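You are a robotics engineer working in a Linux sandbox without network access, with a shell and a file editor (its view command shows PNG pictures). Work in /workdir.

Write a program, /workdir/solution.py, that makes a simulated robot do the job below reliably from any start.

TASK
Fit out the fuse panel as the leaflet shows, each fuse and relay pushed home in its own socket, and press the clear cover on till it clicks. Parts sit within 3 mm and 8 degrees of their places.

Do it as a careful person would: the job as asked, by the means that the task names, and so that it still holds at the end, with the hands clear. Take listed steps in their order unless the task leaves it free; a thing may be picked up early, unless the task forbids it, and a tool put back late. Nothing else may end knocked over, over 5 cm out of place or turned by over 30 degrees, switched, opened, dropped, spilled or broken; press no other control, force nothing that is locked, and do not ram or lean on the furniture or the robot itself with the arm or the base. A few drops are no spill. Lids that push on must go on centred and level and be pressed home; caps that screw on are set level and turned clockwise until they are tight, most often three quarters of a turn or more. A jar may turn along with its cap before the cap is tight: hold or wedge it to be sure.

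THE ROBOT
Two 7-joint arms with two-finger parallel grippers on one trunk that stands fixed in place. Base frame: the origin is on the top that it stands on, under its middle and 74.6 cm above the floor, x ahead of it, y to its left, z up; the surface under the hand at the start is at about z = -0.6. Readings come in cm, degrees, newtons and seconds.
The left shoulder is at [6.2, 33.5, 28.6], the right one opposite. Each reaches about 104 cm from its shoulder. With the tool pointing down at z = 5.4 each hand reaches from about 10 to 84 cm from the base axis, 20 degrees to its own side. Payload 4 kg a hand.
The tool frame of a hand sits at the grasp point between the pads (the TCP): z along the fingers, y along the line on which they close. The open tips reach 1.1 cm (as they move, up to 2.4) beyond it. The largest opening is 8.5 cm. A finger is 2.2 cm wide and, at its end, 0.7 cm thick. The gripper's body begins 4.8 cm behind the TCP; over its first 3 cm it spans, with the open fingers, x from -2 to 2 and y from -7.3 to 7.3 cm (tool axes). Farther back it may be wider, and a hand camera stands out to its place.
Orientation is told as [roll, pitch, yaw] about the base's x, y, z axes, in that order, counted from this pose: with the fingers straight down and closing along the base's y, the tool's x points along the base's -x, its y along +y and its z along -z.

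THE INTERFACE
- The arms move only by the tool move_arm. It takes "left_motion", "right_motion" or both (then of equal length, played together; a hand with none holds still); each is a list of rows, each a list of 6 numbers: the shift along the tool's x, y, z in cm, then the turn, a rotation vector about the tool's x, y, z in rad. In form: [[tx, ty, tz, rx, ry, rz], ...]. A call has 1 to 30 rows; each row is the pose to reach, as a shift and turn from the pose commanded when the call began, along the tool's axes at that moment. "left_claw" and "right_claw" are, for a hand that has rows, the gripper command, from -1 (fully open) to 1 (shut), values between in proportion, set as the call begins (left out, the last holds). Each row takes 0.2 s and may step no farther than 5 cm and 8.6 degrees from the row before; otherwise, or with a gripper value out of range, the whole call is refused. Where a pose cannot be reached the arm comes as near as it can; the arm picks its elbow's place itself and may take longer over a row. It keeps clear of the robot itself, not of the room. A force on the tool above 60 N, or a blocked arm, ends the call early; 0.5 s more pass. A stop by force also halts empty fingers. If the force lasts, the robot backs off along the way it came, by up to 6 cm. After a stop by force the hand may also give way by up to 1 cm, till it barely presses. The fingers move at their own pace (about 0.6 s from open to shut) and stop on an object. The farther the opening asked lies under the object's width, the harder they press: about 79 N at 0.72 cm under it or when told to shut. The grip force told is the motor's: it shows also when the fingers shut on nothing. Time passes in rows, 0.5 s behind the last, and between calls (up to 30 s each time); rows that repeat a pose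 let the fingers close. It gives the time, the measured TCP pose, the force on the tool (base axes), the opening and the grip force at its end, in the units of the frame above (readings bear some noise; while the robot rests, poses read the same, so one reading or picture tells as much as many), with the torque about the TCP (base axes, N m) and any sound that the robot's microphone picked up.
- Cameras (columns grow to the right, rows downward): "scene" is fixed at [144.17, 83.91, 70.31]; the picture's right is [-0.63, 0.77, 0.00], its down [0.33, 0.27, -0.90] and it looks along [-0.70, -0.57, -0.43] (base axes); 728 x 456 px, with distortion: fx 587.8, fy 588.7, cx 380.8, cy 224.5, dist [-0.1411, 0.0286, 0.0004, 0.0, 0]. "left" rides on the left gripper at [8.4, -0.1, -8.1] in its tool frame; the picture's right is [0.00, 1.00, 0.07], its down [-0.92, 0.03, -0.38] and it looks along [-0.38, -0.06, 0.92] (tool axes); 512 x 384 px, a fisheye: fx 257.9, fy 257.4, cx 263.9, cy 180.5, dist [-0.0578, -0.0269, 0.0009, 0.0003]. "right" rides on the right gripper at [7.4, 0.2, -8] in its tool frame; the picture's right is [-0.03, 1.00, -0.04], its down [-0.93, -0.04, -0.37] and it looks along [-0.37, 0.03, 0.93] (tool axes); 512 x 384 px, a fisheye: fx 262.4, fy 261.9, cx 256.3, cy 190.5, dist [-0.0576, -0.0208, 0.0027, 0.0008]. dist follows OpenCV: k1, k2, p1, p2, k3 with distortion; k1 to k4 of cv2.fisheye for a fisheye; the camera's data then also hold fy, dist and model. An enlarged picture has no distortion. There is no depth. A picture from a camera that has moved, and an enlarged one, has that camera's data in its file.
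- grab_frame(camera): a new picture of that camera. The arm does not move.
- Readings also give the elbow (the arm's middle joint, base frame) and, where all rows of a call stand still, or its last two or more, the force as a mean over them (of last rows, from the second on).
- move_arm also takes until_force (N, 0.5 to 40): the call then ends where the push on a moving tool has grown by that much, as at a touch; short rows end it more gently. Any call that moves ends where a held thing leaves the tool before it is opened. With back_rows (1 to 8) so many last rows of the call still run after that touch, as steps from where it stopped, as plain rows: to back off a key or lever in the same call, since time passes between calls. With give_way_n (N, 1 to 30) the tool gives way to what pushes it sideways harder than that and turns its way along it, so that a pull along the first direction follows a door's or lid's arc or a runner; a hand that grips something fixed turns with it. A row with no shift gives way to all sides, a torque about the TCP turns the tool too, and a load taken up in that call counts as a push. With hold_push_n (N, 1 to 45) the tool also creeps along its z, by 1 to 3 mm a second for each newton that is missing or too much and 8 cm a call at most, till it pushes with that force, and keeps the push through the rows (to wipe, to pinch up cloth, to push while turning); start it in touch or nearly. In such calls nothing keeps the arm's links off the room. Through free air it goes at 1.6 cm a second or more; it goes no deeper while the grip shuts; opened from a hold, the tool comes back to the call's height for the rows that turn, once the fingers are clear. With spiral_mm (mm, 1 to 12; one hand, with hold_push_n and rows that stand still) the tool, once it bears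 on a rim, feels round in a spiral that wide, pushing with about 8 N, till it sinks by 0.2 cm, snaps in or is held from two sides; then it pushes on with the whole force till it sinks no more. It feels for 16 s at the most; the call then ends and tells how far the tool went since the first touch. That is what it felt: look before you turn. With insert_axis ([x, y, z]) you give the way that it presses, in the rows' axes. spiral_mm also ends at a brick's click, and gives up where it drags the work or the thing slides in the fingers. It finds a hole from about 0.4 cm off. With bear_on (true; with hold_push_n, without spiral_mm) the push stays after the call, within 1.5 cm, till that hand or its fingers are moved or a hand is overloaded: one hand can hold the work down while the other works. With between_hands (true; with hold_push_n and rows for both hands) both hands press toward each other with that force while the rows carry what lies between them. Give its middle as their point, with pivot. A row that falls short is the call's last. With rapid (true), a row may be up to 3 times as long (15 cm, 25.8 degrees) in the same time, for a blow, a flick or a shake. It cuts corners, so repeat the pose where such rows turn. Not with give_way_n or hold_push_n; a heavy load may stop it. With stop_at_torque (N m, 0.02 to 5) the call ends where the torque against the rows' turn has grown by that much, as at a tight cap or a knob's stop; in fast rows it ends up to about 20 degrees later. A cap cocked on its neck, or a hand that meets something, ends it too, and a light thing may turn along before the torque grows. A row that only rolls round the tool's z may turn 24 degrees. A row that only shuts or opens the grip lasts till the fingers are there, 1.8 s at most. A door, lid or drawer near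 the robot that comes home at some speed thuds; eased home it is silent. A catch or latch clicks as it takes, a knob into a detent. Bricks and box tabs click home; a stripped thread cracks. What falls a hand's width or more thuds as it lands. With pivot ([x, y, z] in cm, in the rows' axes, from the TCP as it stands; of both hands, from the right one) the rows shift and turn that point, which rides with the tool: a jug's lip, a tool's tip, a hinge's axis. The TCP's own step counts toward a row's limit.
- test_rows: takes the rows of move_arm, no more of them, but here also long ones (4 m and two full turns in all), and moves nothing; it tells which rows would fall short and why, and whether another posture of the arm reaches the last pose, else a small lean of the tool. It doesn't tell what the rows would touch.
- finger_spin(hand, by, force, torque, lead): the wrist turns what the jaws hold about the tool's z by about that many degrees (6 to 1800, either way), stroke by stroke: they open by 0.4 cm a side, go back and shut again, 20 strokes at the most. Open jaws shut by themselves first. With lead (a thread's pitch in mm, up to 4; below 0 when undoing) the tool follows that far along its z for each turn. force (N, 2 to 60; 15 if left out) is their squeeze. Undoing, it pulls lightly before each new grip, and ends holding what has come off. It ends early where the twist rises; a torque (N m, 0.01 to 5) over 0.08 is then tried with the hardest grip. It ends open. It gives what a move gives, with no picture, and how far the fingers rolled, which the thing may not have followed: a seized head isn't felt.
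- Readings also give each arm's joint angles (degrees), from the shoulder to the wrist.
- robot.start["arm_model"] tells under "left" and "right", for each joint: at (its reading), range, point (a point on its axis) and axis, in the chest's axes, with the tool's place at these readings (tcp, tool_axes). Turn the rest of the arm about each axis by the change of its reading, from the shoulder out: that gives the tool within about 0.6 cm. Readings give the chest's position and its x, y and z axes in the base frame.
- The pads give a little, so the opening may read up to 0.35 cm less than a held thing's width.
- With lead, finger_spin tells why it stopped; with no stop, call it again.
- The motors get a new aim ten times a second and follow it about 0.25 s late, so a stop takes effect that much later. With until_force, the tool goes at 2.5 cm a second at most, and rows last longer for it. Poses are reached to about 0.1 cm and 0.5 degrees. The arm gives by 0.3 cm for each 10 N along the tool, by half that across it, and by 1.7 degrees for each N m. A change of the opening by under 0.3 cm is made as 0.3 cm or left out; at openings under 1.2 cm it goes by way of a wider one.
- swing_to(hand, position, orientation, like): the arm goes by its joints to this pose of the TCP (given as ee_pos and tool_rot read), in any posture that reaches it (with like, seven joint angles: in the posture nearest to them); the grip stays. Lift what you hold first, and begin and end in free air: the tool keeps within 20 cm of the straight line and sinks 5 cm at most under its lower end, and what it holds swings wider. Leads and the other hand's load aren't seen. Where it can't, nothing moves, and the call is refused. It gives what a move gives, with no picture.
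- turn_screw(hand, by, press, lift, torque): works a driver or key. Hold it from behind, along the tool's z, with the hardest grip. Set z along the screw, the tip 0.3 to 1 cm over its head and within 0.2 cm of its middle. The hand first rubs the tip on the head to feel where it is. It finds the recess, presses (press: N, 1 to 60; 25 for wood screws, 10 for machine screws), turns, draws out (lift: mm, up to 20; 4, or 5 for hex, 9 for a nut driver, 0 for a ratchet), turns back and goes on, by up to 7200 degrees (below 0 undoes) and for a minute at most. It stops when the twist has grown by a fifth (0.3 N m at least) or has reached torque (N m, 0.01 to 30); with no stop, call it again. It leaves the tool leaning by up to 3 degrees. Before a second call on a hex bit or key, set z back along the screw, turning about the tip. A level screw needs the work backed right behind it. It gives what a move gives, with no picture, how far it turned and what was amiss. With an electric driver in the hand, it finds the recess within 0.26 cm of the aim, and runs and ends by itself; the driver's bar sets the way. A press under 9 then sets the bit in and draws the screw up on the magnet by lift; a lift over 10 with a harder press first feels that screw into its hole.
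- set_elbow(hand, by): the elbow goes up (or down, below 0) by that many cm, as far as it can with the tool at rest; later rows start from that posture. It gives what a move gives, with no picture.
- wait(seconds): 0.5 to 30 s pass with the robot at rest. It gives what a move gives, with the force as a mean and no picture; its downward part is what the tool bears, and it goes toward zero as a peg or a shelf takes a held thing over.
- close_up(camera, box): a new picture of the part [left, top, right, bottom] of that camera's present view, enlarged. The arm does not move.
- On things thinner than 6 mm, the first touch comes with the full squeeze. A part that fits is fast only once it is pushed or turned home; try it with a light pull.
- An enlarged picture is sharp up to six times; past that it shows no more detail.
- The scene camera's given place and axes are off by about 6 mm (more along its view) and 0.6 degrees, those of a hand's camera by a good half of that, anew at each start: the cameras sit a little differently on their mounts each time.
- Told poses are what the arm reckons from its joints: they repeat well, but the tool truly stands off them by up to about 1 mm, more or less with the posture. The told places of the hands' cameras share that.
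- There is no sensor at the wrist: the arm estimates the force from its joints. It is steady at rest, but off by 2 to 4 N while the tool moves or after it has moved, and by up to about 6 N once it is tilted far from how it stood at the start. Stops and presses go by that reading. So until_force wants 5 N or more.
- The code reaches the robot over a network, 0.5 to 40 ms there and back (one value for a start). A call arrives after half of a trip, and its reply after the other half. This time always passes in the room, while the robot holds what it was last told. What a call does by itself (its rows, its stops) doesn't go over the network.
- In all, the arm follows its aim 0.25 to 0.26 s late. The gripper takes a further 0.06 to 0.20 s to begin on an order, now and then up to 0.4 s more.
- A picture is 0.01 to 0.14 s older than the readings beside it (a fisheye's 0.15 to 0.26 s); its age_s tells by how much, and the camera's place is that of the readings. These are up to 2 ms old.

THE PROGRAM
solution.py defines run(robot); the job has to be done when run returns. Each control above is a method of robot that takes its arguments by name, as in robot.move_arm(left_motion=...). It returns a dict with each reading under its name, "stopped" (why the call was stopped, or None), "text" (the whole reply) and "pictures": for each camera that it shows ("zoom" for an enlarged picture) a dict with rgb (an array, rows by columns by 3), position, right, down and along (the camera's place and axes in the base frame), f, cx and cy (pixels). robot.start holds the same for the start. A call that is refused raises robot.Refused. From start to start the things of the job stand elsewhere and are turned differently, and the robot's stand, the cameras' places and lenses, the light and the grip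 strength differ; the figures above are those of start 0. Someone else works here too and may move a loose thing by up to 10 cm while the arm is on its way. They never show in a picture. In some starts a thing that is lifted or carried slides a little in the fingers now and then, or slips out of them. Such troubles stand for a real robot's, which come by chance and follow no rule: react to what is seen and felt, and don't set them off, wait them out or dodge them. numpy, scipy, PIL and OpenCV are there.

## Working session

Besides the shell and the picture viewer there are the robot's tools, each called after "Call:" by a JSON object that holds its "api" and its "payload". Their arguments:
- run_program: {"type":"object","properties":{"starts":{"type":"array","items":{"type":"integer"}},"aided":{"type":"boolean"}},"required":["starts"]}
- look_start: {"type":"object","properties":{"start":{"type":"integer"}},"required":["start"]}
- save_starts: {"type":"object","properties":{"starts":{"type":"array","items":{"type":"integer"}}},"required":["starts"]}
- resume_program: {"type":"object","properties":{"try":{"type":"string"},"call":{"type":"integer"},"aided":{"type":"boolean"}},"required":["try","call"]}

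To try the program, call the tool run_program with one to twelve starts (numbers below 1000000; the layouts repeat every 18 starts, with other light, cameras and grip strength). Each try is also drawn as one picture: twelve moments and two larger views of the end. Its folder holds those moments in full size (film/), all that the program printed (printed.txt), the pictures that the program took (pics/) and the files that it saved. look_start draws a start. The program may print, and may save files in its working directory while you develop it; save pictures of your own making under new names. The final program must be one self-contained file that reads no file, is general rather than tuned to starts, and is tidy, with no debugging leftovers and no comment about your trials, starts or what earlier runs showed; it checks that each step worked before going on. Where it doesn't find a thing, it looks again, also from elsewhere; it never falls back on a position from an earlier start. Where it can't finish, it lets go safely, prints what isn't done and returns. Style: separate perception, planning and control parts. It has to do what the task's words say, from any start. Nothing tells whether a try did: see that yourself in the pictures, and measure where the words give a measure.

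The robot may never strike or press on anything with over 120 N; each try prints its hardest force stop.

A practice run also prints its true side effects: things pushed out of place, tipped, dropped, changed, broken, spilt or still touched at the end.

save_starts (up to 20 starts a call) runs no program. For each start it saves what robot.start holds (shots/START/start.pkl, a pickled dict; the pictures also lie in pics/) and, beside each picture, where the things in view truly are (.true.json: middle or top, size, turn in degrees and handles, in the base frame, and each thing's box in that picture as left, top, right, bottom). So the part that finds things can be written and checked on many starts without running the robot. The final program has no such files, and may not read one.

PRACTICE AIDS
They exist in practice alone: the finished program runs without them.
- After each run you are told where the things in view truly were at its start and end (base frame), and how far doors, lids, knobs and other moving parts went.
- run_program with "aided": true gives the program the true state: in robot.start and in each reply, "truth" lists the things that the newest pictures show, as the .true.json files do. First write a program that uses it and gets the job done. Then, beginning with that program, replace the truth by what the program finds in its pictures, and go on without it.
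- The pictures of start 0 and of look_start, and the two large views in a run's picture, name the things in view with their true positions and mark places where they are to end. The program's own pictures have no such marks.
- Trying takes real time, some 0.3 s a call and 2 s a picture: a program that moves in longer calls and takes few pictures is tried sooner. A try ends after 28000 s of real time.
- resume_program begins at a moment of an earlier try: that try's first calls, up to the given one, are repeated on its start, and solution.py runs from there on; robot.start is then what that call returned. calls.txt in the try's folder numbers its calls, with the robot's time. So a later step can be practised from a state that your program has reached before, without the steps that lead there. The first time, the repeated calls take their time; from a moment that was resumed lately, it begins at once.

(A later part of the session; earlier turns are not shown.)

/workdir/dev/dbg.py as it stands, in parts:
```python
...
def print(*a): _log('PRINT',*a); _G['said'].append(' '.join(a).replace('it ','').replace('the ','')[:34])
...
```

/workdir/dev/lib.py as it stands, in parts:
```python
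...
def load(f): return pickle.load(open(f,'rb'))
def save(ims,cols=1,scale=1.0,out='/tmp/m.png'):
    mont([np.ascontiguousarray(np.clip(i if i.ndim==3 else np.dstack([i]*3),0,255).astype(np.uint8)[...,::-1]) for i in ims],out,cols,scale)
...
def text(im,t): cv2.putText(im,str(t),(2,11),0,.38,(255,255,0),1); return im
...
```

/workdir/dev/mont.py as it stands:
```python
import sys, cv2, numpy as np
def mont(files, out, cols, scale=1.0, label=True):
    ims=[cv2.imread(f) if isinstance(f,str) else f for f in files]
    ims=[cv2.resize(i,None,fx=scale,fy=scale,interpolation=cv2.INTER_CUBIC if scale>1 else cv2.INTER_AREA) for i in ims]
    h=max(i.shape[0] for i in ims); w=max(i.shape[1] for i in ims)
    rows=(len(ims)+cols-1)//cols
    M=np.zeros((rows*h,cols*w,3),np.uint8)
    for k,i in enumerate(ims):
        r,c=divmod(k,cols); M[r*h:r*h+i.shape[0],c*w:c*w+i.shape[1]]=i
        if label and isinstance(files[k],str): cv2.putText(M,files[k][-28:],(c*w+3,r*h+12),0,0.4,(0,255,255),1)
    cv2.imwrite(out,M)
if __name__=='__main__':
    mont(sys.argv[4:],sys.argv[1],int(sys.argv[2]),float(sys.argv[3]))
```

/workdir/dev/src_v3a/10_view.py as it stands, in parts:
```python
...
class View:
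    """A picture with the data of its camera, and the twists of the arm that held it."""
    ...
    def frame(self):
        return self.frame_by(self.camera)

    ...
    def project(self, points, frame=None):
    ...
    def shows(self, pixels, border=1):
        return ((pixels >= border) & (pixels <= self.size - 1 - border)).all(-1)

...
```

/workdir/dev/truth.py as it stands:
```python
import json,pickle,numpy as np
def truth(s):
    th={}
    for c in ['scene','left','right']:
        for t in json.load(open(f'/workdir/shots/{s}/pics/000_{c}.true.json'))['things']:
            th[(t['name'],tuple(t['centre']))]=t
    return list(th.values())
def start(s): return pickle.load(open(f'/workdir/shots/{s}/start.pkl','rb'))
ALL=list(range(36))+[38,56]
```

View /tmp/m.png

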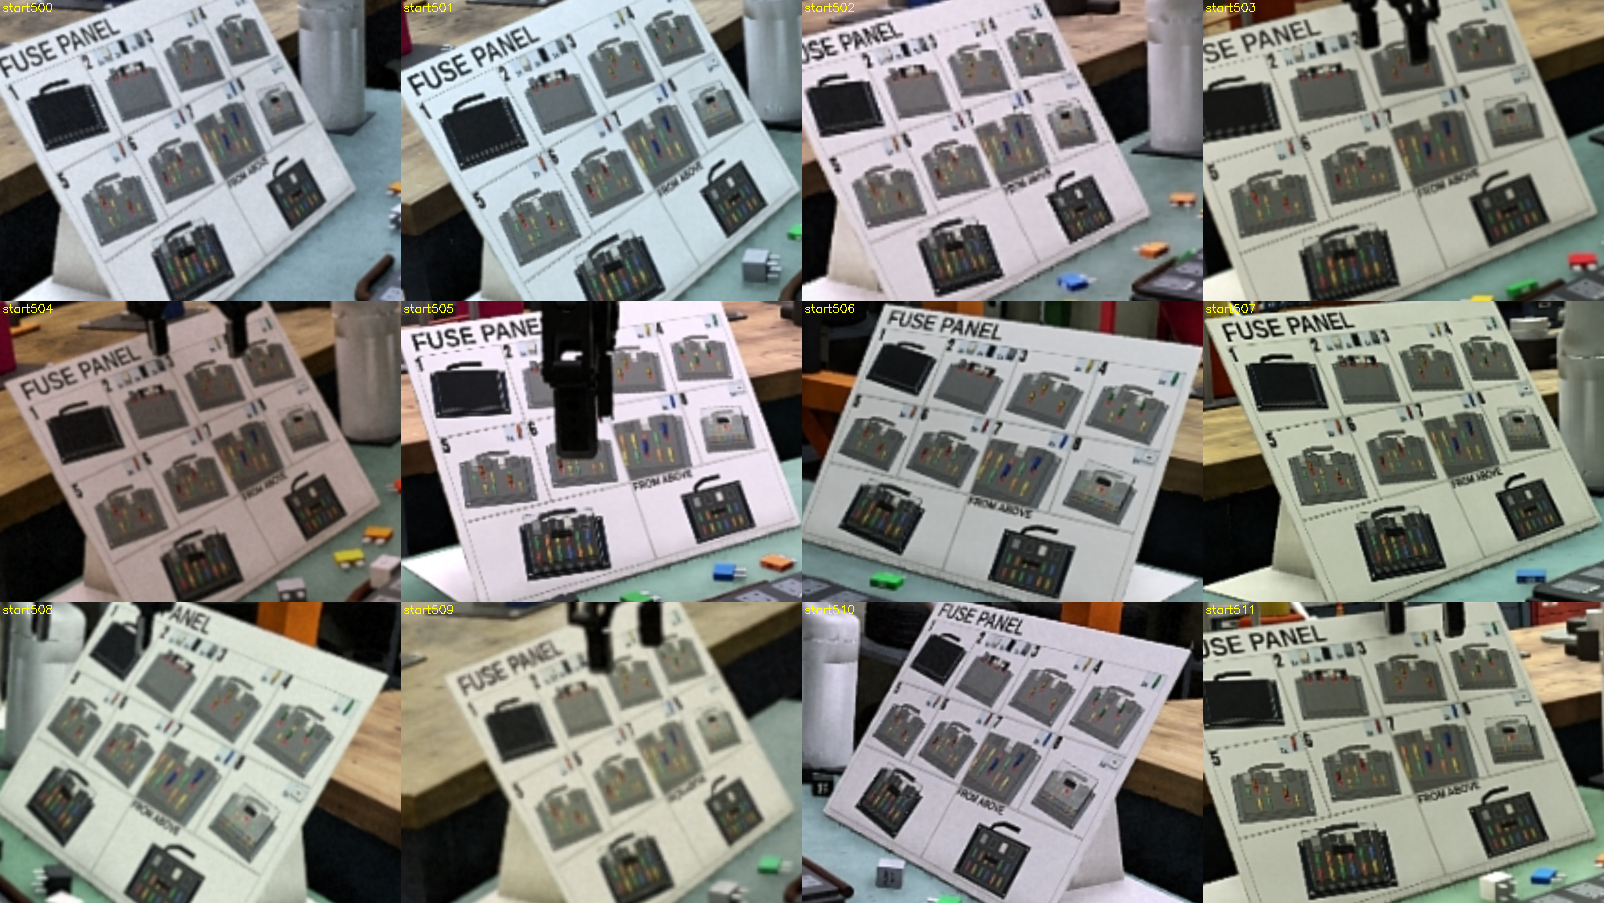

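Call:
{"api": "run_program", "payload": {"starts": [512,513,514,515,516,517,7001,7004,7007,7010,7013,7016]}}

```text
start 512: the program ran to its end; ended at 1577 s after 1103 calls; force stops 0; side effects: none; picture: runs/042_start512/film.png
truly, at the start (base frame, cm): fifty amp blade fuse middle [46.5, 22.1, 0.0], turned 108.0 degrees; twenty amp blade fuse middle [16.5, -13.1, 0.0], turned 3.0 degrees; thirty amp blade fuse middle [43.9, 15.4, 0.0], turned 26.0 degrees; sixty amp blade fuse middle [9.8, -2.0, 0.0], turned -43.0 degrees; forty amp blade fuse middle [20.8, 16.9, 0.0], turned 62.0 degrees; twenty amp blade fuse middle [27.8, -7.6, 0.0], turned 4.0 degrees; thirty amp blade fuse middle [35.5, 0.0, 0.4], turned -175.0 degrees; forty amp blade fuse middle [50.8, 14.3, 0.0], turned -73.0 degrees; twenty amp blade fuse middle [56.1, 20.8, 0.0], turned 67.0 degrees; fifty amp blade fuse middle [31.4, -13.6, 0.0], turned -67.0 degrees; thirty amp blade fuse middle [10.3, 5.6, 0.0], turned -104.0 degrees; sixty amp blade fuse middle [33.1, 20.4, 0.0], turned 130.0 degrees; pump relay middle [39.7, -9.1, 0.7], turned 41.0 degrees; fan relay middle [59.4, -6.6, 0.7], turned 22.0 degrees; horn relay middle [72.2, -14.3, 0.7], turned -144.0 degrees; fan relay middle [62.6, 7.8, 0.7], turned -110.0 degrees
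truly, at the end (base frame, cm): fifty amp blade fuse middle [46.0, 4.8, 3.1], turned 5.0 degrees; twenty amp blade fuse middle [48.8, 5.0, 3.1], turned -175.0 degrees; thirty amp blade fuse middle [48.5, 9.0, 3.1], turned -175.0 degrees; sixty amp blade fuse middle [40.5, 4.4, 3.1], turned -175.0 degrees; forty amp blade fuse middle [42.9, 8.6, 3.1], turned 5.0 degrees; twenty amp blade fuse middle [40.2, 8.3, 3.2], turned 5.0 degrees; thirty amp blade fuse middle [54.3, 5.5, 3.1], turned -175.0 degrees; forty amp blade fuse middle [51.6, 5.3, 3.1], turned -175.0 degrees; twenty amp blade fuse middle [51.2, 9.3, 3.1], turned -175.0 degrees; fifty amp blade fuse middle [54.0, 9.5, 3.1], turned -175.0 degrees; thirty amp blade fuse middle [43.3, 4.6, 3.1], turned -175.0 degrees; sixty amp blade fuse middle [45.7, 8.8, 3.1], turned 5.0 degrees; pump relay middle [54.1, 1.0, 3.3], turned -175.0 degrees; fan relay middle [49.9, 0.7, 3.3], turned -175.0 degrees; horn relay middle [45.6, 0.3, 3.3], turned -175.0 degrees; fan relay middle [41.4, 0.0, 3.4], turned 5.0 degrees
30 A: it has slipped out of the fingers
All relays and fuses are home, and the cover is on.

start 513: the program ran to its end; ended at 1434 s after 899 calls; force stops 0; side effects: none; picture: runs/042_start513/film.png
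truly, at the start (base frame, cm): fifty amp blade fuse middle [10.4, -14.4, -0.2], turned 139.0 degrees; twenty amp blade fuse middle [35.5, 13.3, 0.8], turned -7.0 degrees; thirty amp blade fuse middle [13.2, -20.4, -0.2], turned -2.0 degrees; sixty amp blade fuse middle [38.2, -7.8, -0.2], turned 9.0 degrees; forty amp blade fuse middle [30.0, -22.2, -0.2], turned 55.0 degrees; twenty amp blade fuse middle [10.6, 0.6, -0.2], turned 143.0 degrees; thirty amp blade fuse middle [40.9, 27.3, -0.2], turned -100.0 degrees; forty amp blade fuse middle [42.8, 12.8, -0.2], turned 97.0 degrees; twenty amp blade fuse middle [15.9, 27.2, -0.2], turned -118.0 degrees; fifty amp blade fuse middle [33.7, 4.2, 0.0], turned -48.0 degrees; thirty amp blade fuse middle [19.8, 4.9, -0.2], turned -92.0 degrees; sixty amp blade fuse middle [11.4, 11.5, -0.2], turned -42.0 degrees; pump relay middle [41.1, 3.3, 0.5], turned -47.0 degrees; fan relay middle [57.3, 43.0, 0.5], turned 95.0 degrees; horn relay middle [31.1, 30.2, 0.9], turned 86.0 degrees; fan relay middle [48.8, 44.5, 0.5], turned 104.0 degrees
truly, at the end (base frame, cm): fifty amp blade fuse middle [26.8, 16.2, 3.0], turned -97.0 degrees; twenty amp blade fuse middle [27.1, 19.1, 3.0], turned -97.0 degrees; thirty amp blade fuse middle [27.8, 24.8, 3.0], turned -97.0 degrees; sixty amp blade fuse middle [22.7, 16.7, 3.0], turned -97.0 degrees; forty amp blade fuse middle [27.5, 21.9, 3.0], turned -97.0 degrees; twenty amp blade fuse middle [22.0, 11.0, 3.0], turned -97.0 degrees; thirty amp blade fuse middle [26.4, 13.3, 3.0], turned -97.0 degrees; forty amp blade fuse middle [22.3, 13.8, 3.0], turned -97.0 degrees; twenty amp blade fuse middle [23.3, 22.4, 3.0], turned -97.0 degrees; fifty amp blade fuse middle [23.7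, 25.3, 3.0], turned -97.0 degrees; thirty amp blade fuse middle [23.0, 19.6, 3.0], turned -97.0 degrees; sixty amp blade fuse middle [26.1, 10.5, 3.0], turned -97.0 degrees; pump relay middle [32.3, 23.7, 3.3], turned -97.0 degrees; fan relay middle [31.8, 19.3, 3.4], turned -97.0 degrees; horn relay middle [31.3, 14.9, 3.3], turned -97.0 degrees; fan relay middle [30.8, 10.5, 3.3], turned -97.0 degrees
All relays and fuses are home, and the cover is on.

start 514: the program ran to its end; ended at 1693 s after 1087 calls; force stops 0; side effects: none; picture: runs/042_start514/film.png
truly, at the start (base frame, cm): fifty amp blade fuse middle [62.7, 64.2, -0.5], turned -85.0 degrees; twenty amp blade fuse middle [81.0, 53.0, -0.5], turned -138.0 degrees; thirty amp blade fuse middle [58.8, 16.6, -0.5], turned 157.0 degrees; sixty amp blade fuse middle [55.7, 47.3, -0.5], turned -93.0 degrees; forty amp blade fuse middle [79.9, 62.1, -0.5], turned 36.0 degrees; twenty amp blade fuse middle [67.9, 40.7, -0.5], turned 46.0 degrees; thirty amp blade fuse middle [91.9, 27.0, -0.5], turned -170.0 degrees; forty amp blade fuse middle [88.5, 33.1, -0.5], turned -74.0 degrees; twenty amp blade fuse middle [83.4, 27.0, -0.5], turned -175.0 degrees; fifty amp blade fuse middle [59.4, 52.2, -0.5], turned -22.0 degrees; thirty amp blade fuse middle [70.1, 21.1, -0.5], turned 123.0 degrees; sixty amp blade fuse middle [37.1, 36.5, -0.5], turned -75.0 degrees; pump relay middle [14.7, 23.2, 0.2], turned 9.0 degrees; fan relay middle [42.8, 39.9, 0.2], turned 148.0 degrees; horn relay middle [64.6, 13.6, 0.2], turned 47.0 degrees; fan relay middle [50.9, 21.1, 1.0], turned -142.0 degrees
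truly, at the end (base frame, cm): fifty amp blade fuse middle [58.0, 33.0, 2.8], turned -138.0 degrees; twenty amp blade fuse middle [65.1, 33.8, 2.8], turned 42.0 degrees; thirty amp blade fuse middle [51.5, 27.1, 2.8], turned 42.0 degrees; sixty amp blade fuse middle [62.3, 36.9, 2.8], turned -138.0 degrees; forty amp blade fuse middle [53.7, 29.1, 2.9], turned -138.0 degrees; twenty amp blade fuse middle [56.5, 26.0, 2.8], turned -138.0 degrees; thirty amp blade fuse middle [58.6, 27.9, 2.8], turned -138.0 degrees; forty amp blade fuse middle [62.9, 31.8, 2.8], turned -138.0 degrees; twenty amp blade fuse middle [55.8, 31.0, 2.8], turned 42.0 degrees; fifty amp blade fuse middle [54.3, 24.1, 2.8], turned -138.0 degrees; thirty amp blade fuse middle [60.1, 34.9, 2.8], turned -138.0 degrees; sixty amp blade fuse middle [60.8, 29.9, 2.8], turned -138.0 degrees; pump relay middle [48.8, 31.0, 3.0], turned 42.0 degrees; fan relay middle [52.1, 34.0, 3.0], turned 42.0 degrees; horn relay middle [55.4, 36.9, 3.0], turned -138.0 degrees; fan relay middle [58.7, 39.9, 3.0], turned -138.0 degrees
30 A: the fingers did not close on it
All relays and fuses are home, and the cover is on.

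start 515: the program ran to its end; ended at 1450 s after 934 calls; force stops 0; side effects: none; picture: runs/042_start515/film.png
truly, at the start (base frame, cm): fifty amp blade fuse middle [21.7, -19.8, 0.4], turned 128.0 degrees; twenty amp blade fuse middle [68.8, 9.9, 0.4], turned -125.0 degrees; thirty amp blade fuse middle [39.3, 20.6, 0.4], turned -151.0 degrees; sixty amp blade fuse middle [29.8, 19.5, 0.4], turned 27.0 degrees; forty amp blade fuse middle [40.2, -15.2, 0.4], turned 22.0 degrees; twenty amp blade fuse middle [33.1, -16.6, 0.4], turned -139.0 degrees; thirty amp blade fuse middle [29.2, -13.5, 0.4], turned 51.0 degrees; forty amp blade fuse middle [26.8, -9.3, 0.4], turned 86.0 degrees; twenty amp blade fuse middle [14.1, 6.5, 0.4], turned 92.0 degrees; fifty amp blade fuse middle [49.8, -17.6, 0.4], turned 114.0 degrees; thirty amp blade fuse middle [16.9, -1.1, 0.4], turned 62.0 degrees; sixty amp blade fuse middle [47.9, 16.0, 0.4], turned 80.0 degrees; pump relay middle [84.9, -7.1, 1.1], turned 126.0 degrees; fan relay middle [62.8, 12.2, 1.1], turned 107.0 degrees; horn relay middle [61.0, -17.4, 1.1], turned -166.0 degrees; fan relay middle [76.1, -0.1, 1.1], turned -57.0 degrees
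truly, at the end (base frame, cm): fifty amp blade fuse middle [51.4, -0.9, 3.7], turned 177.0 degrees; twenty amp blade fuse middle [54.4, -1.1, 3.7], turned 177.0 degrees; thirty amp blade fuse middle [54.6, 3.1, 3.7], turned 177.0 degrees; sixty amp blade fuse middle [45.5, -0.6, 3.7], turned 177.0 degrees; forty amp blade fuse middle [57.3, -1.3, 3.7], turned 177.0 degrees; twenty amp blade fuse middle [57.6, 2.9, 3.7], turned 177.0 degrees; thirty amp blade fuse middle [48.5, -0.7, 3.8], turned 177.0 degrees; forty amp blade fuse middle [48.7, 3.5, 3.7], turned 177.0 degrees; twenty amp blade fuse middle [45.8, 3.7, 3.7], turned 177.0 degrees; fifty amp blade fuse middle [60.5, 2.8, 3.7], turned 177.0 degrees; thirty amp blade fuse middle [60.3, -1.4, 3.8], turned 177.0 degrees; sixty amp blade fuse middle [51.7, 3.3, 3.8], turned 177.0 degrees; pump relay middle [59.4, -6.1, 4.0], turned 177.0 degrees; fan relay middle [45.8, -5.3, 4.1], turned 177.0 degrees; horn relay middle [50.3, -5.6, 4.0], turned 177.0 degrees; fan relay middle [54.9, -5.8, 4.0], turned 177.0 degrees
All relays and fuses are home, and the cover is on.

start 516: the program ran to its end; ended at 1998 s after 1005 calls; force stops 1, the hardest at 60 N; side effects: none; picture: runs/042_start516/film.png
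truly, at the start (base frame, cm): fifty amp blade fuse middle [50.8, -21.8, -0.6], turned -142.0 degrees; twenty amp blade fuse middle [17.8, 7.8, -0.6], turned 15.0 degrees; thirty amp blade fuse middle [40.9, -12.5, -0.6], turned 40.0 degrees; sixty amp blade fuse middle [25.9, -24.8, -0.6], turned 177.0 degrees; forty amp blade fuse middle [9.2, -10.9, -0.6], turned -130.0 degrees; twenty amp blade fuse middle [44.6, 21.8, -0.6], turned -80.0 degrees; thirty amp blade fuse middle [45.6, 4.2, -0.6], turned 166.0 degrees; forty amp blade fuse middle [15.8, -10.6, -0.6], turned 82.0 degrees; twenty amp blade fuse middle [41.6, -1.4, -0.6], turned -110.0 degrees; fifty amp blade fuse middle [40.0, -23.8, -0.6], turned 7.0 degrees; thirty amp blade fuse middle [34.1, -2.4, -0.6], turned -106.0 degrees; sixty amp blade fuse middle [34.3, -22.8, -0.6], turned -87.0 degrees; pump relay middle [55.5, 46.5, 0.1], turned -161.0 degrees; fan relay middle [43.6, 51.8, 0.1], turned 11.0 degrees; horn relay middle [18.0, 19.8, 0.1], turned 13.0 degrees; fan relay middle [23.2, 50.1, 0.1], turned 91.0 degrees
truly, at the end (base frame, cm): fifty amp blade fuse middle [30.6, 11.6, 2.6], turned -93.0 degrees; twenty amp blade fuse middle [30.8, 14.4, 2.6], turned -93.0 degrees; thirty amp blade fuse middle [31.1, 20.0, 2.7], turned -93.0 degrees; sixty amp blade fuse middle [30.3, 6.0, 2.6], turned -93.0 degrees; forty amp blade fuse middle [26.4, 9.0, 2.7], turned -93.0 degrees; twenty amp blade fuse middle [26.3, 6.2, 2.7], turned -93.0 degrees; thirty amp blade fuse middle [30.5, 8.8, 2.6], turned -93.0 degrees; forty amp blade fuse middle [30.9, 17.2, 2.7], turned -93.0 degrees; twenty amp blade fuse middle [26.9, 17.4, 2.7], turned -93.0 degrees; fifty amp blade fuse middle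 [27.0, 20.2, 2.6], turned -93.0 degrees; thirty amp blade fuse middle [26.7, 14.6, 2.7], turned -93.0 degrees; sixty amp blade fuse middle [26.6, 11.8, 2.7], turned -93.0 degrees; pump relay middle [35.5, 19.2, 2.8], turned -93.0 degrees; fan relay middle [65.8, 59.7, 0.5], turned 78.0 degrees; horn relay middle [35.0, 10.6, 2.8], turned -93.0 degrees; fan relay middle [35.3, 14.9, 2.8], turned -93.0 degrees
fan: it has slipped out of the fingers
fan: it has slipped out of the fingers
fan: the fingers cannot get at it
fan: the fingers cannot get at it
fan: the fingers cannot get at it
fan: the fingers cannot get at it
fan: the fingers cannot get at it
fan: the fingers cannot get at it
30 A: it has slipped out of the fingers
fan: the fingers cannot get at it
fan: the fingers cannot get at it
fan: the fingers cannot get at it
fan: the fingers cannot get at it
fan: the fingers cannot get at it
fan: the fingers cannot get at it
Not fitted: fan, cover

start 517: the program ran to its end; ended at 1333 s after 853 calls; force stops 1, the hardest at 60 N; side effects: none; picture: runs/042_start517/film.png
truly, at the start (base frame, cm): fifty amp blade fuse middle [59.8, 45.2, -0.4], turned -115.0 degrees; twenty amp blade fuse middle [71.0, 36.8, -0.4], turned -84.0 degrees; thirty amp blade fuse middle [70.4, 68.6, -0.4], turned 119.0 degrees; sixty amp blade fuse middle [78.4, 47.2, -0.4], turned 102.0 degrees; forty amp blade fuse middle [57.9, 61.4, -0.4], turned 91.0 degrees; twenty amp blade fuse middle [60.7, 24.5, -0.4], turned 36.0 degrees; thirty amp blade fuse middle [38.0, 40.6, -0.4], turned -93.0 degrees; forty amp blade fuse middle [60.9, 66.9, -0.4], turned 104.0 degrees; twenty amp blade fuse middle [81.0, 42.6, -0.4], turned 45.0 degrees; fifty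 amp blade fuse middle [54.2, 53.6, -0.4], turned -100.0 degrees; thirty amp blade fuse middle [74.0, 43.6, -0.4], turned 128.0 degrees; sixty amp blade fuse middle [46.0, 50.4, -0.4], turned -13.0 degrees; pump relay middle [32.5, 35.3, 0.3], turned 46.0 degrees; fan relay middle [37.7, 26.3, 0.3], turned 117.0 degrees; horn relay middle [23.8, 10.0, 0.3], turned 36.0 degrees; fan relay middle [14.6, 13.8, 0.3], turned -119.0 degrees
truly, at the end (base frame, cm): fifty amp blade fuse middle [51.7, 36.2, 2.8], turned 47.0 degrees; twenty amp blade fuse middle [49.7, 34.1, 2.8], turned 47.0 degrees; thirty amp blade fuse middle [53.6, 38.3, 2.8], turned 47.0 degrees; sixty amp blade fuse middle [54.7, 33.4, 2.8], turned 47.0 degrees; forty amp blade fuse middle [56.6, 35.5, 2.8], turned -133.0 degrees; twenty amp blade fuse middle [50.8, 29.3, 2.8], turned -133.0 degrees; thirty amp blade fuse middle [52.7, 31.4, 2.8], turned 47.0 degrees; forty amp blade fuse middle [47.8, 32.0, 2.8], turned 47.0 degrees; twenty amp blade fuse middle [58.5, 37.6, 2.8], turned -133.0 degrees; fifty amp blade fuse middle [48.8, 27.2, 2.8], turned -133.0 degrees; thirty amp blade fuse middle [45.9, 29.9, 2.8], turned 47.0 degrees; sixty amp blade fuse middle [55.5, 40.4, 2.8], turned 47.0 degrees; pump relay middle [42.9, 33.5, 3.0], turned 47.0 degrees; fan relay middle [51.8, 43.0, 3.0], turned 47.0 degrees; horn relay middle [48.8, 39.8, 3.0], turned 47.0 degrees; fan relay middle [45.9, 36.6, 3.0], turned 47.0 degrees
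All relays and fuses are home, and the cover is on.

start 7001: the program ran to its end; ended at 1539 s after 985 calls; force stops 0; side effects: none; picture: runs/042_start7001/film.png
truly, at the start (base frame, cm): fifty amp blade fuse middle [36.9, -9.3, -0.4], turned 56.0 degrees; twenty amp blade fuse middle [30.6, -11.2, -0.4], turned -52.0 degrees; thirty amp blade fuse middle [44.7, -9.6, -0.4], turned -166.0 degrees; sixty amp blade fuse middle [33.2, 19.5, -0.4], turned -100.0 degrees; forty amp blade fuse middle [33.7, -2.8, 0.1], turned -174.0 degrees; twenty amp blade fuse middle [50.4, -9.4, -0.4], turned -48.0 degrees; thirty amp blade fuse middle [23.9, -11.7, -0.4], turned -53.0 degrees; forty amp blade fuse middle [21.6, 19.4, -0.4], turned 180.0 degrees; twenty amp blade fuse middle [22.6, 24.9, -0.4], turned 169.0 degrees; fifty amp blade fuse middle [9.9, 1.4, -0.4], turned 89.0 degrees; thirty amp blade fuse middle [40.3, 22.7, -0.4], turned 50.0 degrees; sixty amp blade fuse middle [10.2, -7.5, -0.4], turned -89.0 degrees; pump relay middle [49.2, 16.6, 0.3], turned -54.0 degrees; fan relay middle [58.3, -10.7, 0.3], turned 84.0 degrees; horn relay middle [82.1, 1.5, 0.3], turned 7.0 degrees; fan relay middle [74.6, 4.5, 0.3], turned -111.0 degrees
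truly, at the end (base frame, cm): fifty amp blade fuse middle [51.9, 8.8, 2.8], turned -174.0 degrees; twenty amp blade fuse middle [49.1, 8.5, 2.8], turned -174.0 degrees; thirty amp blade fuse middle [52.3, 4.8, 2.8], turned -174.0 degrees; sixty amp blade fuse middle [43.5, 8.0, 2.8], turned 6.0 degrees; forty amp blade fuse middle [49.5, 4.5, 2.9], turned -174.0 degrees; twenty amp blade fuse middle [37.9, 7.4, 2.8], turned 6.0 degrees; thirty amp blade fuse middle [41.1, 3.6, 2.9], turned -174.0 degrees; forty amp blade fuse middle [40.7, 7.6, 2.8], turned 6.0 degrees; twenty amp blade fuse middle [46.7, 4.2, 2.8], turned -174.0 degrees; fifty amp blade fuse middle [43.9, 3.9, 2.8], turned 6.0 degrees; thirty amp blade fuse middle [46.3, 8.3, 2.8], turned 6.0 degrees; sixty amp blade fuse middle [38.3, 3.3, 2.9], turned -174.0 degrees; pump relay middle [52.2, 0.3, 3.1], turned -174.0 degrees; fan relay middle [39.3, -1.1, 3.1], turned -174.0 degrees; horn relay middle [43.6, -0.6, 3.1], turned -174.0 degrees; fan relay middle [47.9, -0.2, 3.1], turned -174.0 degrees
30 A: something is in its way
All relays and fuses are home, and the cover is on.

start 7004: the program ran to its end; ended at 1628 s after 1043 calls; force stops 0; side effects: none; picture: runs/042_start7004/film.png
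truly, at the start (base frame, cm): fifty amp blade fuse middle [70.5, 62.7, -0.5], turned 111.0 degrees; twenty amp blade fuse middle [94.8, 48.0, -0.5], turned 109.0 degrees; thirty amp blade fuse middle [49.3, 43.2, -0.5], turned -37.0 degrees; sixty amp blade fuse middle [72.7, 19.2, -0.5], turned 128.0 degrees; forty amp blade fuse middle [60.6, 46.4, -0.5], turned 85.0 degrees; twenty amp blade fuse middle [86.6, 27.0, -0.5], turned -10.0 degrees; thirty amp blade fuse middle [89.7, 36.0, -0.5], turned -54.0 degrees; forty amp blade fuse middle [81.3, 62.9, -0.5], turned -171.0 degrees; twenty amp blade fuse middle [71.6, 55.9, -0.5], turned 52.0 degrees; fifty amp blade fuse middle [76.5, 33.7, 0.2], turned 38.0 degrees; thirty amp blade fuse middle [90.7, 55.6, -0.5], turned 34.0 degrees; sixty amp blade fuse middle [98.0, 32.4, -0.5], turned -160.0 degrees; pump relay middle [43.1, 25.5, 0.3], turned 166.0 degrees; fan relay middle [20.6, 29.9, 0.3], turned -139.0 degrees; horn relay middle [67.5, 23.1, 0.6], turned -52.0 degrees; fan relay middle [29.2, 12.4, 0.3], turned -147.0 degrees
truly, at the end (base frame, cm): fifty amp blade fuse middle [59.6, 23.6, 2.8], turned -142.0 degrees; twenty amp blade fuse middle [71.1, 32.6, 2.8], turned -142.0 degrees; thirty amp blade fuse middle [64.2, 27.2, 2.8], turned -142.0 degrees; sixty amp blade fuse middle [66.5, 29.0, 2.8], turned -142.0 degrees; forty amp blade fuse middle [68.8, 30.8, 2.8], turned -142.0 degrees; twenty amp blade fuse middle [61.9, 25.4, 2.8], turned -142.0 degrees; thirty amp blade fuse middle [57.0, 26.9, 2.8], turned -142.0 degrees; forty amp blade fuse middle [59.3, 28.7, 2.8], turned -142.0 degrees; twenty amp blade fuse middle [61.6, 30.5, 2.8], turned -142.0 degrees; fifty amp blade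 fuse middle [63.9, 32.3, 2.8], turned -142.0 degrees; thirty amp blade fuse middle [66.2, 34.1, 2.8], turned -142.0 degrees; sixty amp blade fuse middle [68.5, 35.9, 2.8], turned -142.0 degrees; pump relay middle [54.5, 30.9, 3.1], turned -142.0 degrees; fan relay middle [58.1, 33.7, 3.1], turned -142.0 degrees; horn relay middle [61.6, 36.4, 3.2], turned -142.0 degrees; fan relay middle [65.1, 39.2, 3.1], turned -142.0 degrees
20 A: the fingers did not close on it
40 A: it does not stand in its socket
All relays and fuses are home, and the cover is on.

start 7007: the program ran to its end; ended at 1538 s after 975 calls; force stops 0; side effects: none; picture: runs/042_start7007/film.png
truly, at the start (base frame, cm): fifty amp blade fuse middle [26.7, -30.3, -0.2], turned 108.0 degrees; twenty amp blade fuse middle [16.6, -7.0, -0.2], turned -107.0 degrees; thirty amp blade fuse middle [22.3, -2.5, -0.2], turned -71.0 degrees; sixty amp blade fuse middle [42.3, -5.6, -0.2], turned -159.0 degrees; forty amp blade fuse middle [6.1, -18.3, -0.2], turned -75.0 degrees; twenty amp blade fuse middle [16.2, 10.0, -0.2], turned 23.0 degrees; thirty amp blade fuse middle [42.7, 6.5, -0.2], turned -169.0 degrees; forty amp blade fuse middle [38.9, 0.8, -0.2], turned -106.0 degrees; twenty amp blade fuse middle [9.5, -12.7, -0.2], turned -66.0 degrees; fifty amp blade fuse middle [11.9, 2.8, -0.2], turned -80.0 degrees; thirty amp blade fuse middle [30.5, 23.1, 0.3], turned 86.0 degrees; sixty amp blade fuse middle [32.5, -1.6, 0.4], turned -103.0 degrees; pump relay middle [43.4, 16.8, 0.5], turned 176.0 degrees; fan relay middle [24.3, 53.9, 0.5], turned -132.0 degrees; horn relay middle [13.7, 18.3, 0.5], turned 48.0 degrees; fan relay middle [61.6, 39.4, 0.5],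 turned -86.0 degrees
truly, at the end (base frame, cm): fifty amp blade fuse middle [28.0, 9.6, 3.0], turned -94.0 degrees; twenty amp blade fuse middle [24.3, 15.5, 3.1], turned -94.0 degrees; thirty amp blade fuse middle [28.5, 18.1, 3.0], turned -94.0 degrees; sixty amp blade fuse middle [23.9, 9.8, 3.0], turned -94.0 degrees; forty amp blade fuse middle [28.3, 15.3, 3.0], turned -94.0 degrees; twenty amp blade fuse middle [28.1, 12.4, 3.1], turned -94.0 degrees; thirty amp blade fuse middle [27.8, 6.7, 3.0], turned -94.0 degrees; forty amp blade fuse middle [23.7, 7.0, 3.0], turned -94.0 degrees; twenty amp blade fuse middle [23.5, 4.1, 3.0], turned -94.0 degrees; fifty amp blade fuse middle [24.5, 18.4, 3.1], turned -94.0 degrees; thirty amp blade fuse middle [24.1, 12.7, 3.0], turned -94.0 degrees; sixty amp blade fuse middle [27.6, 3.9, 3.0], turned -94.0 degrees; pump relay middle [33.1, 17.3, 3.2], turned -94.0 degrees; fan relay middle [32.2, 4.1, 3.2], turned -94.0 degrees; horn relay middle [32.5, 8.5, 3.4], turned -94.0 degrees; fan relay middle [32.8, 12.9, 3.2], turned -94.0 degrees
All relays and fuses are home, and the cover is on.

start 7010: the program ran to its end; ended at 1412 s after 907 calls; force stops 0; side effects: none; picture: runs/042_start7010/film.png
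truly, at the start (base frame, cm): fifty amp blade fuse middle [46.5, 22.1, 0.0], turned 108.0 degrees; twenty amp blade fuse middle [16.5, -13.1, 0.0], turned 3.0 degrees; thirty amp blade fuse middle [43.9, 15.4, 0.0], turned 26.0 degrees; sixty amp blade fuse middle [9.8, -2.0, 0.0], turned -43.0 degrees; forty amp blade fuse middle [20.8, 16.9, 0.0], turned 62.0 degrees; twenty amp blade fuse middle [27.8, -7.6, 0.0], turned 4.0 degrees; thirty amp blade fuse middle [35.5, 0.0, 0.4], turned -175.0 degrees; forty amp blade fuse middle [50.9, 14.3, 0.0], turned -8.0 degrees; twenty amp blade fuse middle [56.1, 20.8, 0.0], turned 67.0 degrees; fifty amp blade fuse middle [31.4, -13.6, 0.0], turned -67.0 degrees; thirty amp blade fuse middle [10.3, 5.6, 0.0], turned -104.0 degrees; sixty amp blade fuse middle [33.1, 20.4, 0.0], turned 130.0 degrees; pump relay middle [39.7, -9.1, 0.7], turned 41.0 degrees; fan relay middle [59.4, -6.6, 0.7], turned 22.0 degrees; horn relay middle [72.2, -14.3, 0.7], turned -144.0 degrees; fan relay middle [62.6, 7.8, 0.7], turned -110.0 degrees
truly, at the end (base frame, cm): fifty amp blade fuse middle [54.0, 9.5, 3.1], turned -175.0 degrees; twenty amp blade fuse middle [48.8, 5.0, 3.1], turned -175.0 degrees; thirty amp blade fuse middle [48.5, 9.0, 3.1], turned -175.0 degrees; sixty amp blade fuse middle [40.5, 4.4, 3.1], turned -175.0 degrees; forty amp blade fuse middle [51.6, 5.3, 3.1], turned -175.0 degrees; twenty amp blade fuse middle [40.1, 8.3, 3.2], turned 5.0 degrees; thirty amp blade fuse middle [54.3, 5.5, 3.1], turned -175.0 degrees; forty amp blade fuse middle [42.9, 8.5, 3.1], turned -175.0 degrees; twenty amp blade fuse middle [51.2, 9.2, 3.1], turned -175.0 degrees; fifty amp blade fuse middle [46.0, 4.8, 3.1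], turned -175.0 degrees; thirty amp blade fuse middle [43.2, 4.6, 3.1], turned -175.0 degrees; sixty amp blade fuse middle [45.7, 8.8, 3.1], turned 5.0 degrees; pump relay middle [54.1, 1.0, 3.4], turned -175.0 degrees; fan relay middle [49.9, 0.7, 3.4], turned -175.0 degrees; horn relay middle [45.6, 0.3, 3.4], turned -175.0 degrees; fan relay middle [41.4, 0.0, 3.4], turned 5.0 degrees
All relays and fuses are home, and the cover is on.

start 7013: the program ran to its end; ended at 1609 s after 1123 calls; force stops 0; side effects: none; picture: runs/042_start7013/film.png
truly, at the start (base frame, cm): fifty amp blade fuse middle [21.7, -19.8, 0.4], turned 128.0 degrees; twenty amp blade fuse middle [68.8, 9.9, 0.4], turned -125.0 degrees; thirty amp blade fuse middle [39.3, 20.6, 0.4], turned -151.0 degrees; sixty amp blade fuse middle [29.8, 19.5, 0.4], turned 27.0 degrees; forty amp blade fuse middle [40.2, -15.2, 0.4], turned 22.0 degrees; twenty amp blade fuse middle [33.1, -16.6, 0.4], turned -139.0 degrees; thirty amp blade fuse middle [29.2, -13.5, 0.4], turned 51.0 degrees; forty amp blade fuse middle [26.8, -9.3, 0.4], turned 86.0 degrees; twenty amp blade fuse middle [14.1, 6.5, 0.4], turned 92.0 degrees; fifty amp blade fuse middle [49.8, -17.6, 0.4], turned 114.0 degrees; thirty amp blade fuse middle [16.9, -1.1, 0.4], turned 62.0 degrees; sixty amp blade fuse middle [47.9, 16.0, 0.4], turned 80.0 degrees; pump relay middle [84.9, -7.1, 1.1], turned 126.0 degrees; fan relay middle [62.8, 12.2, 1.1], turned 107.0 degrees; horn relay middle [61.0, -17.4, 1.1], turned -166.0 degrees; fan relay middle [76.1, -0.1, 1.1], turned -57.0 degrees
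truly, at the end (base frame, cm): fifty amp blade fuse middle [51.4, -0.9, 3.7], turned 177.0 degrees; twenty amp blade fuse middle [57.6, 3.0, 3.7], turned 177.0 degrees; thirty amp blade fuse middle [60.3, -1.4, 3.8], turned 177.0 degrees; sixty amp blade fuse middle [45.5, -0.6, 3.7], turned 177.0 degrees; forty amp blade fuse middle [48.7, 3.5, 3.7], turned 177.0 degrees; twenty amp blade fuse middle [54.4, -1.1, 3.7], turned 177.0 degrees; thirty amp blade fuse middle [48.5, -0.7, 3.7], turned 177.0 degrees; forty amp blade fuse middle [57.3, -1.3, 3.7], turned 177.0 degrees; twenty amp blade fuse middle [45.8, 3.7, 3.7], turned 177.0 degrees; fifty amp blade fuse middle [60.5, 2.8, 3.7], turned 177.0 degrees; thirty amp blade fuse middle [54.6, 3.1, 3.7], turned 177.0 degrees; sixty amp blade fuse middle [51.7, 3.3, 3.7], turned 177.0 degrees; pump relay middle [59.4, -6.1, 4.0], turned 177.0 degrees; fan relay middle [45.8, -5.3, 4.0], turned 177.0 degrees; horn relay middle [50.3, -5.6, 4.0], turned 177.0 degrees; fan relay middle [54.9, -5.8, 4.0], turned 177.0 degrees
20 A: the fingers did not close on it
All relays and fuses are home, and the cover is on.

start 7016: the program ran to its end; ended at 1572 s after 970 calls; force stops 0; side effects: none; picture: runs/042_start7016/film.png
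truly, at the start (base frame, cm): fifty amp blade fuse middle [14.5, -2.6, 0.3], turned 152.0 degrees; twenty amp blade fuse middle [51.3, 13.7, 0.3], turned 9.0 degrees; thirty amp blade fuse middle [18.6, 15.1, 0.3], turned -41.0 degrees; sixty amp blade fuse middle [39.1, 1.0, 0.3], turned -93.0 degrees; forty amp blade fuse middle [29.2, -15.4, 0.3], turned -11.0 degrees; twenty amp blade fuse middle [40.7, -4.5, 0.9], turned 175.0 degrees; thirty amp blade fuse middle [41.9, 16.8, 0.3], turned 79.0 degrees; forty amp blade fuse middle [28.9, -10.3, 0.3], turned -108.0 degrees; twenty amp blade fuse middle [38.1, 5.7, 0.3], turned -3.0 degrees; fifty amp blade fuse middle [14.2, 6.5, 0.3], turned 117.0 degrees; thirty amp blade fuse middle [39.6, 10.9, 0.3], turned 73.0 degrees; sixty amp blade fuse middle [20.4, 0.8, 0.3], turned -12.0 degrees; pump relay middle [38.3, -12.0, 1.0], turned -10.0 degrees; fan relay middle [70.5, -8.2, 1.0], turned 163.0 degrees; horn relay middle [86.9, -29.0, 1.0], turned -95.0 degrees; fan relay middle [80.0, -23.5, 1.0], turned -164.0 degrees
truly, at the end (base frame, cm): fifty amp blade fuse middle [59.9, 2.8, 3.5], turned 175.0 degrees; twenty amp blade fuse middle [57.2, 3.0, 3.5], turned 175.0 degrees; thirty amp blade fuse middle [54.4, 3.2, 3.4], turned 175.0 degrees; sixty amp blade fuse middle [51.6, 3.4, 3.4], turned 175.0 degrees; forty amp blade fuse middle [56.8, -1.0, 3.4], turned 175.0 degrees; twenty amp blade fuse middle [46.0, 3.9, 3.4], turned 175.0 degrees; thirty amp blade fuse middle [59.6, -1.2, 3.4], turned 175.0 degrees; forty amp blade fuse middle [48.8, 3.7, 3.4], turned 175.0 degrees; twenty amp blade fuse middle [54.1, -0.8, 3.4], turned 175.0 degrees; fifty amp blade fuse middle [51.3, -0.5, 3.5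], turned 175.0 degrees; thirty amp blade fuse middle [48.5, -0.3, 3.4], turned 175.0 degrees; sixty amp blade fuse middle [45.7, -0.1, 3.4], turned 175.0 degrees; pump relay middle [58.7, -5.6, 3.6], turned 175.0 degrees; fan relay middle [45.9, -4.6, 3.7], turned 175.0 degrees; horn relay middle [50.2, -4.9, 3.6], turned 176.0 degrees; fan relay middle [54.4, -5.3, 3.7], turned 175.0 degrees
pump: the fingers did not close on it
All relays and fuses are home, and the cover is on.
```

```bash
cd /workdir && cat > dev/t96.py <<'P'
exec(open('/workdir/dev/lib.py').read())
run='/workdir/runs/042_start516'; P=np.array([65.8,59.7,.5]); ims=[]
fs=sorted(_g.glob(run+'/pics/*_zoom.png'),key=lambda f:int(os.path.basename(f).split('_')[0])); print(len(fs),[os.path.basename(f).split('_')[0] for f in fs])
for f in fs:
    e=json.load(open(f[:-3]+'json')); e['rgb']=cv2.imread(f)[...,::-1]; v=View(e); u=v.project(P)
    if v.shows(u) and (P-v.position)@v.frame[:3,2]>0:
        im=v.rgb.copy(); cv2.circle(im,tuple(int(x) for x in u),30,(255,0,255),2); ims.append(text(cv2.resize(im,(400,400),interpolation=cv2.INTER_AREA),os.path.basename(f)))
print(len(ims))
if ims: save(ims[:12],4)
P
python dev/t96.py; sed -n 150,330p runs/042_start516/calls.txt | awk '{printf "%s:%s:%s ",$1,$2,substr($4,1,5)}'
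```

```text
158 ['005', '009', '014', '017', '021', '022', '023', '028', '029', '030', '035', '036', '041', '042', '046', '047', '051', '052', '057', '058', '059', '062', '063', '065', '066', '067', '090', '096', '101', '106', '111', '115', '120', '126', '137', '143', '149', '179', '185', '195', '201', '206', '236', '247', '248', '251', '252', '256', '260', '263', '269', '278', '283', '290', '291', '295', '296', '300', '303', '307', '312', '315', '319', '324', '327', '331', '336', '339', '343', '348', '351', '355', '360', '363', '367', '372', '377', '390', '395', '398', '446', '451', '455', '481', '486', '490', '515', '520', '528', '533', '536', '562', '567', '574', '580', '584', '617', '623', '630', '631', '634', '635', '638', '641', '644', '649', '658', '663', '667', '691', '696', '705', '710', '714', '741', '746', '750', '774', '779', '788', '793', '797', '821', '827', '834', '839', '843', '870', '875', '884', '889', '893', '918', '923', '928', '953', '958', '966', '971', '975', '1001', '1004', '1008', '1012', '1015', '1019', '1024', '1027', '1031', '1035', '1038', '1042', '1046', '1049', '1054', '1058', '1061', '1065']
40
150:276.9:close 151:278.9:move_ 152:280.9:move_ 153:282.0:move_ 154:283.9:move_ 155:284.0:close 156:289.2:swing 157:293.4:move_ 158:294.3:move_ 159:295.8:move_ 160:299.6:swing 161:304.1:swing 162:306.7:swing 163:309.5:move_ 164:309.5:close 165:311.6:move_ 166:313.5:move_ 167:314.6:move_ 168:316.6:move_ 169:316.6:close 170:319.2:swing 171:322.4:swing 172:325.1:swing 173:326.4:move_ 174:326.4:close 175:328.3:move_ 176:329.0:move_ 177:329.8:move_ 178:330.5:move_ 179:331.2:move_ 180:332.0:move_ 181:332.7:move_ 182:333.5:move_ 183:334.2:move_ 184:335.5:move_ 185:336.2:move_ 186:337.4:move_ 187:338.9:move_ 188:342.5:swing 189:344.2:move_ 190:345.2:move_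 191:345.9:move_ 192:346.7:move_ 193:347.4:move_ 194:348.2:move_ 195:348.9:move_ 196:349.7:move_ 197:350.4:move_ 198:351.1:move_ 199:352.7:move_ 200:359.6:swing 201:362.3:move_ 202:362.3:close 203:364.4:move_ 204:366.3:move_ 205:367.5:move_ 206:368.9:move_ 207:369.9:wait 208:371.1:move_ 209:372.6:move_ 210:377.0:swing 211:378.0:wait 212:378.1:close 213:378.1:close 214:381.1:swing 215:382.1:wait 216:382.1:close 217:382.2:close 218:393.0:swing 219:394.0:wait 220:394.1:close 221:398.9:swing 222:401.0:swing 223:402.1:wait 224:402.1:close 225:410.2:swing 226:413.0:move_ 227:413.0:close 228:415.1:move_ 229:417.0:move_ 230:418.1:move_ 231:420.1:move_ 232:420.1:close 233:422.2:swing 234:426.4:move_ 235:427.5:move_ 236:429.1:move_ 237:434.4:swing 238:438.1:swing 239:440.9:move_ 240:440.9:close 241:443.0:move_ 242:444.9:move_ 243:445.9:move_ 244:447.8:move_ 245:447.9:close 246:451.6:swing 247:452.6:wait 248:453.6:move_ 249:455.1:move_ 250:458.1:swing 251:459.1:wait 252:459.2:close 253:459.2:close 254:461.8:swing 255:462.8:wait 256:462.8:close 257:462.9:close 258:470.2:swing 259:472.2:swing 260:473.3:wait 261:473.3:close 262:475.2:swing 263:476.3:wait 264:476.3:close 265:477.8:swing 266:480.6:swing 267:481.6:wait 268:481.6:close 269:513.7:swing 270:515.9:swing 271:517.0:wait 272:517.0:close 273:518.9:swing 274:520.0:wait 275:520.0:close 276:521.5:swing 277:524.3:swing 278:525.3:wait 279:525.4:close 280:557.8:swing 281:559.6:swing 282:560.7:wait 283:560.7:close 284:562.6:swing 285:563.7:wait 286:563.7:close 287:565.2:swing 288:568.0:swing 289:569.0:wait 290:569.1:close 291:601.1:swing 292:603.3:swing 293:604.4:wait 294:604.4:close 295:606.4:swing 296:607.4:wait 297:607.4:close 298:609.0:swing 299:611.8:swing 300:612.8:wait 301:612.8:close 302:644.9:swing 303:647.1:swing 304:648.1:wait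 305:648.2:close 306:650.1:swing 307:651.2:wait 308:651.2:close 309:652.7:swing 310:655.5:swing 311:656.5:wait 312:656.6:close 313:688.6:swing 314:690.8:swing 315:691.9:wait 316:691.9:close 317:693.8:swing 318:694.9:wait 319:694.9:close 320:696.5:swing 321:699.2:swing 322:700.2:wait 323:700.3:close 324:735.5:swing 325:737.7:swing 326:740.5:move_ 327:740.5:close 328:742.6:move_ 329:744.5:move_ 330:746.1:move_ 
```

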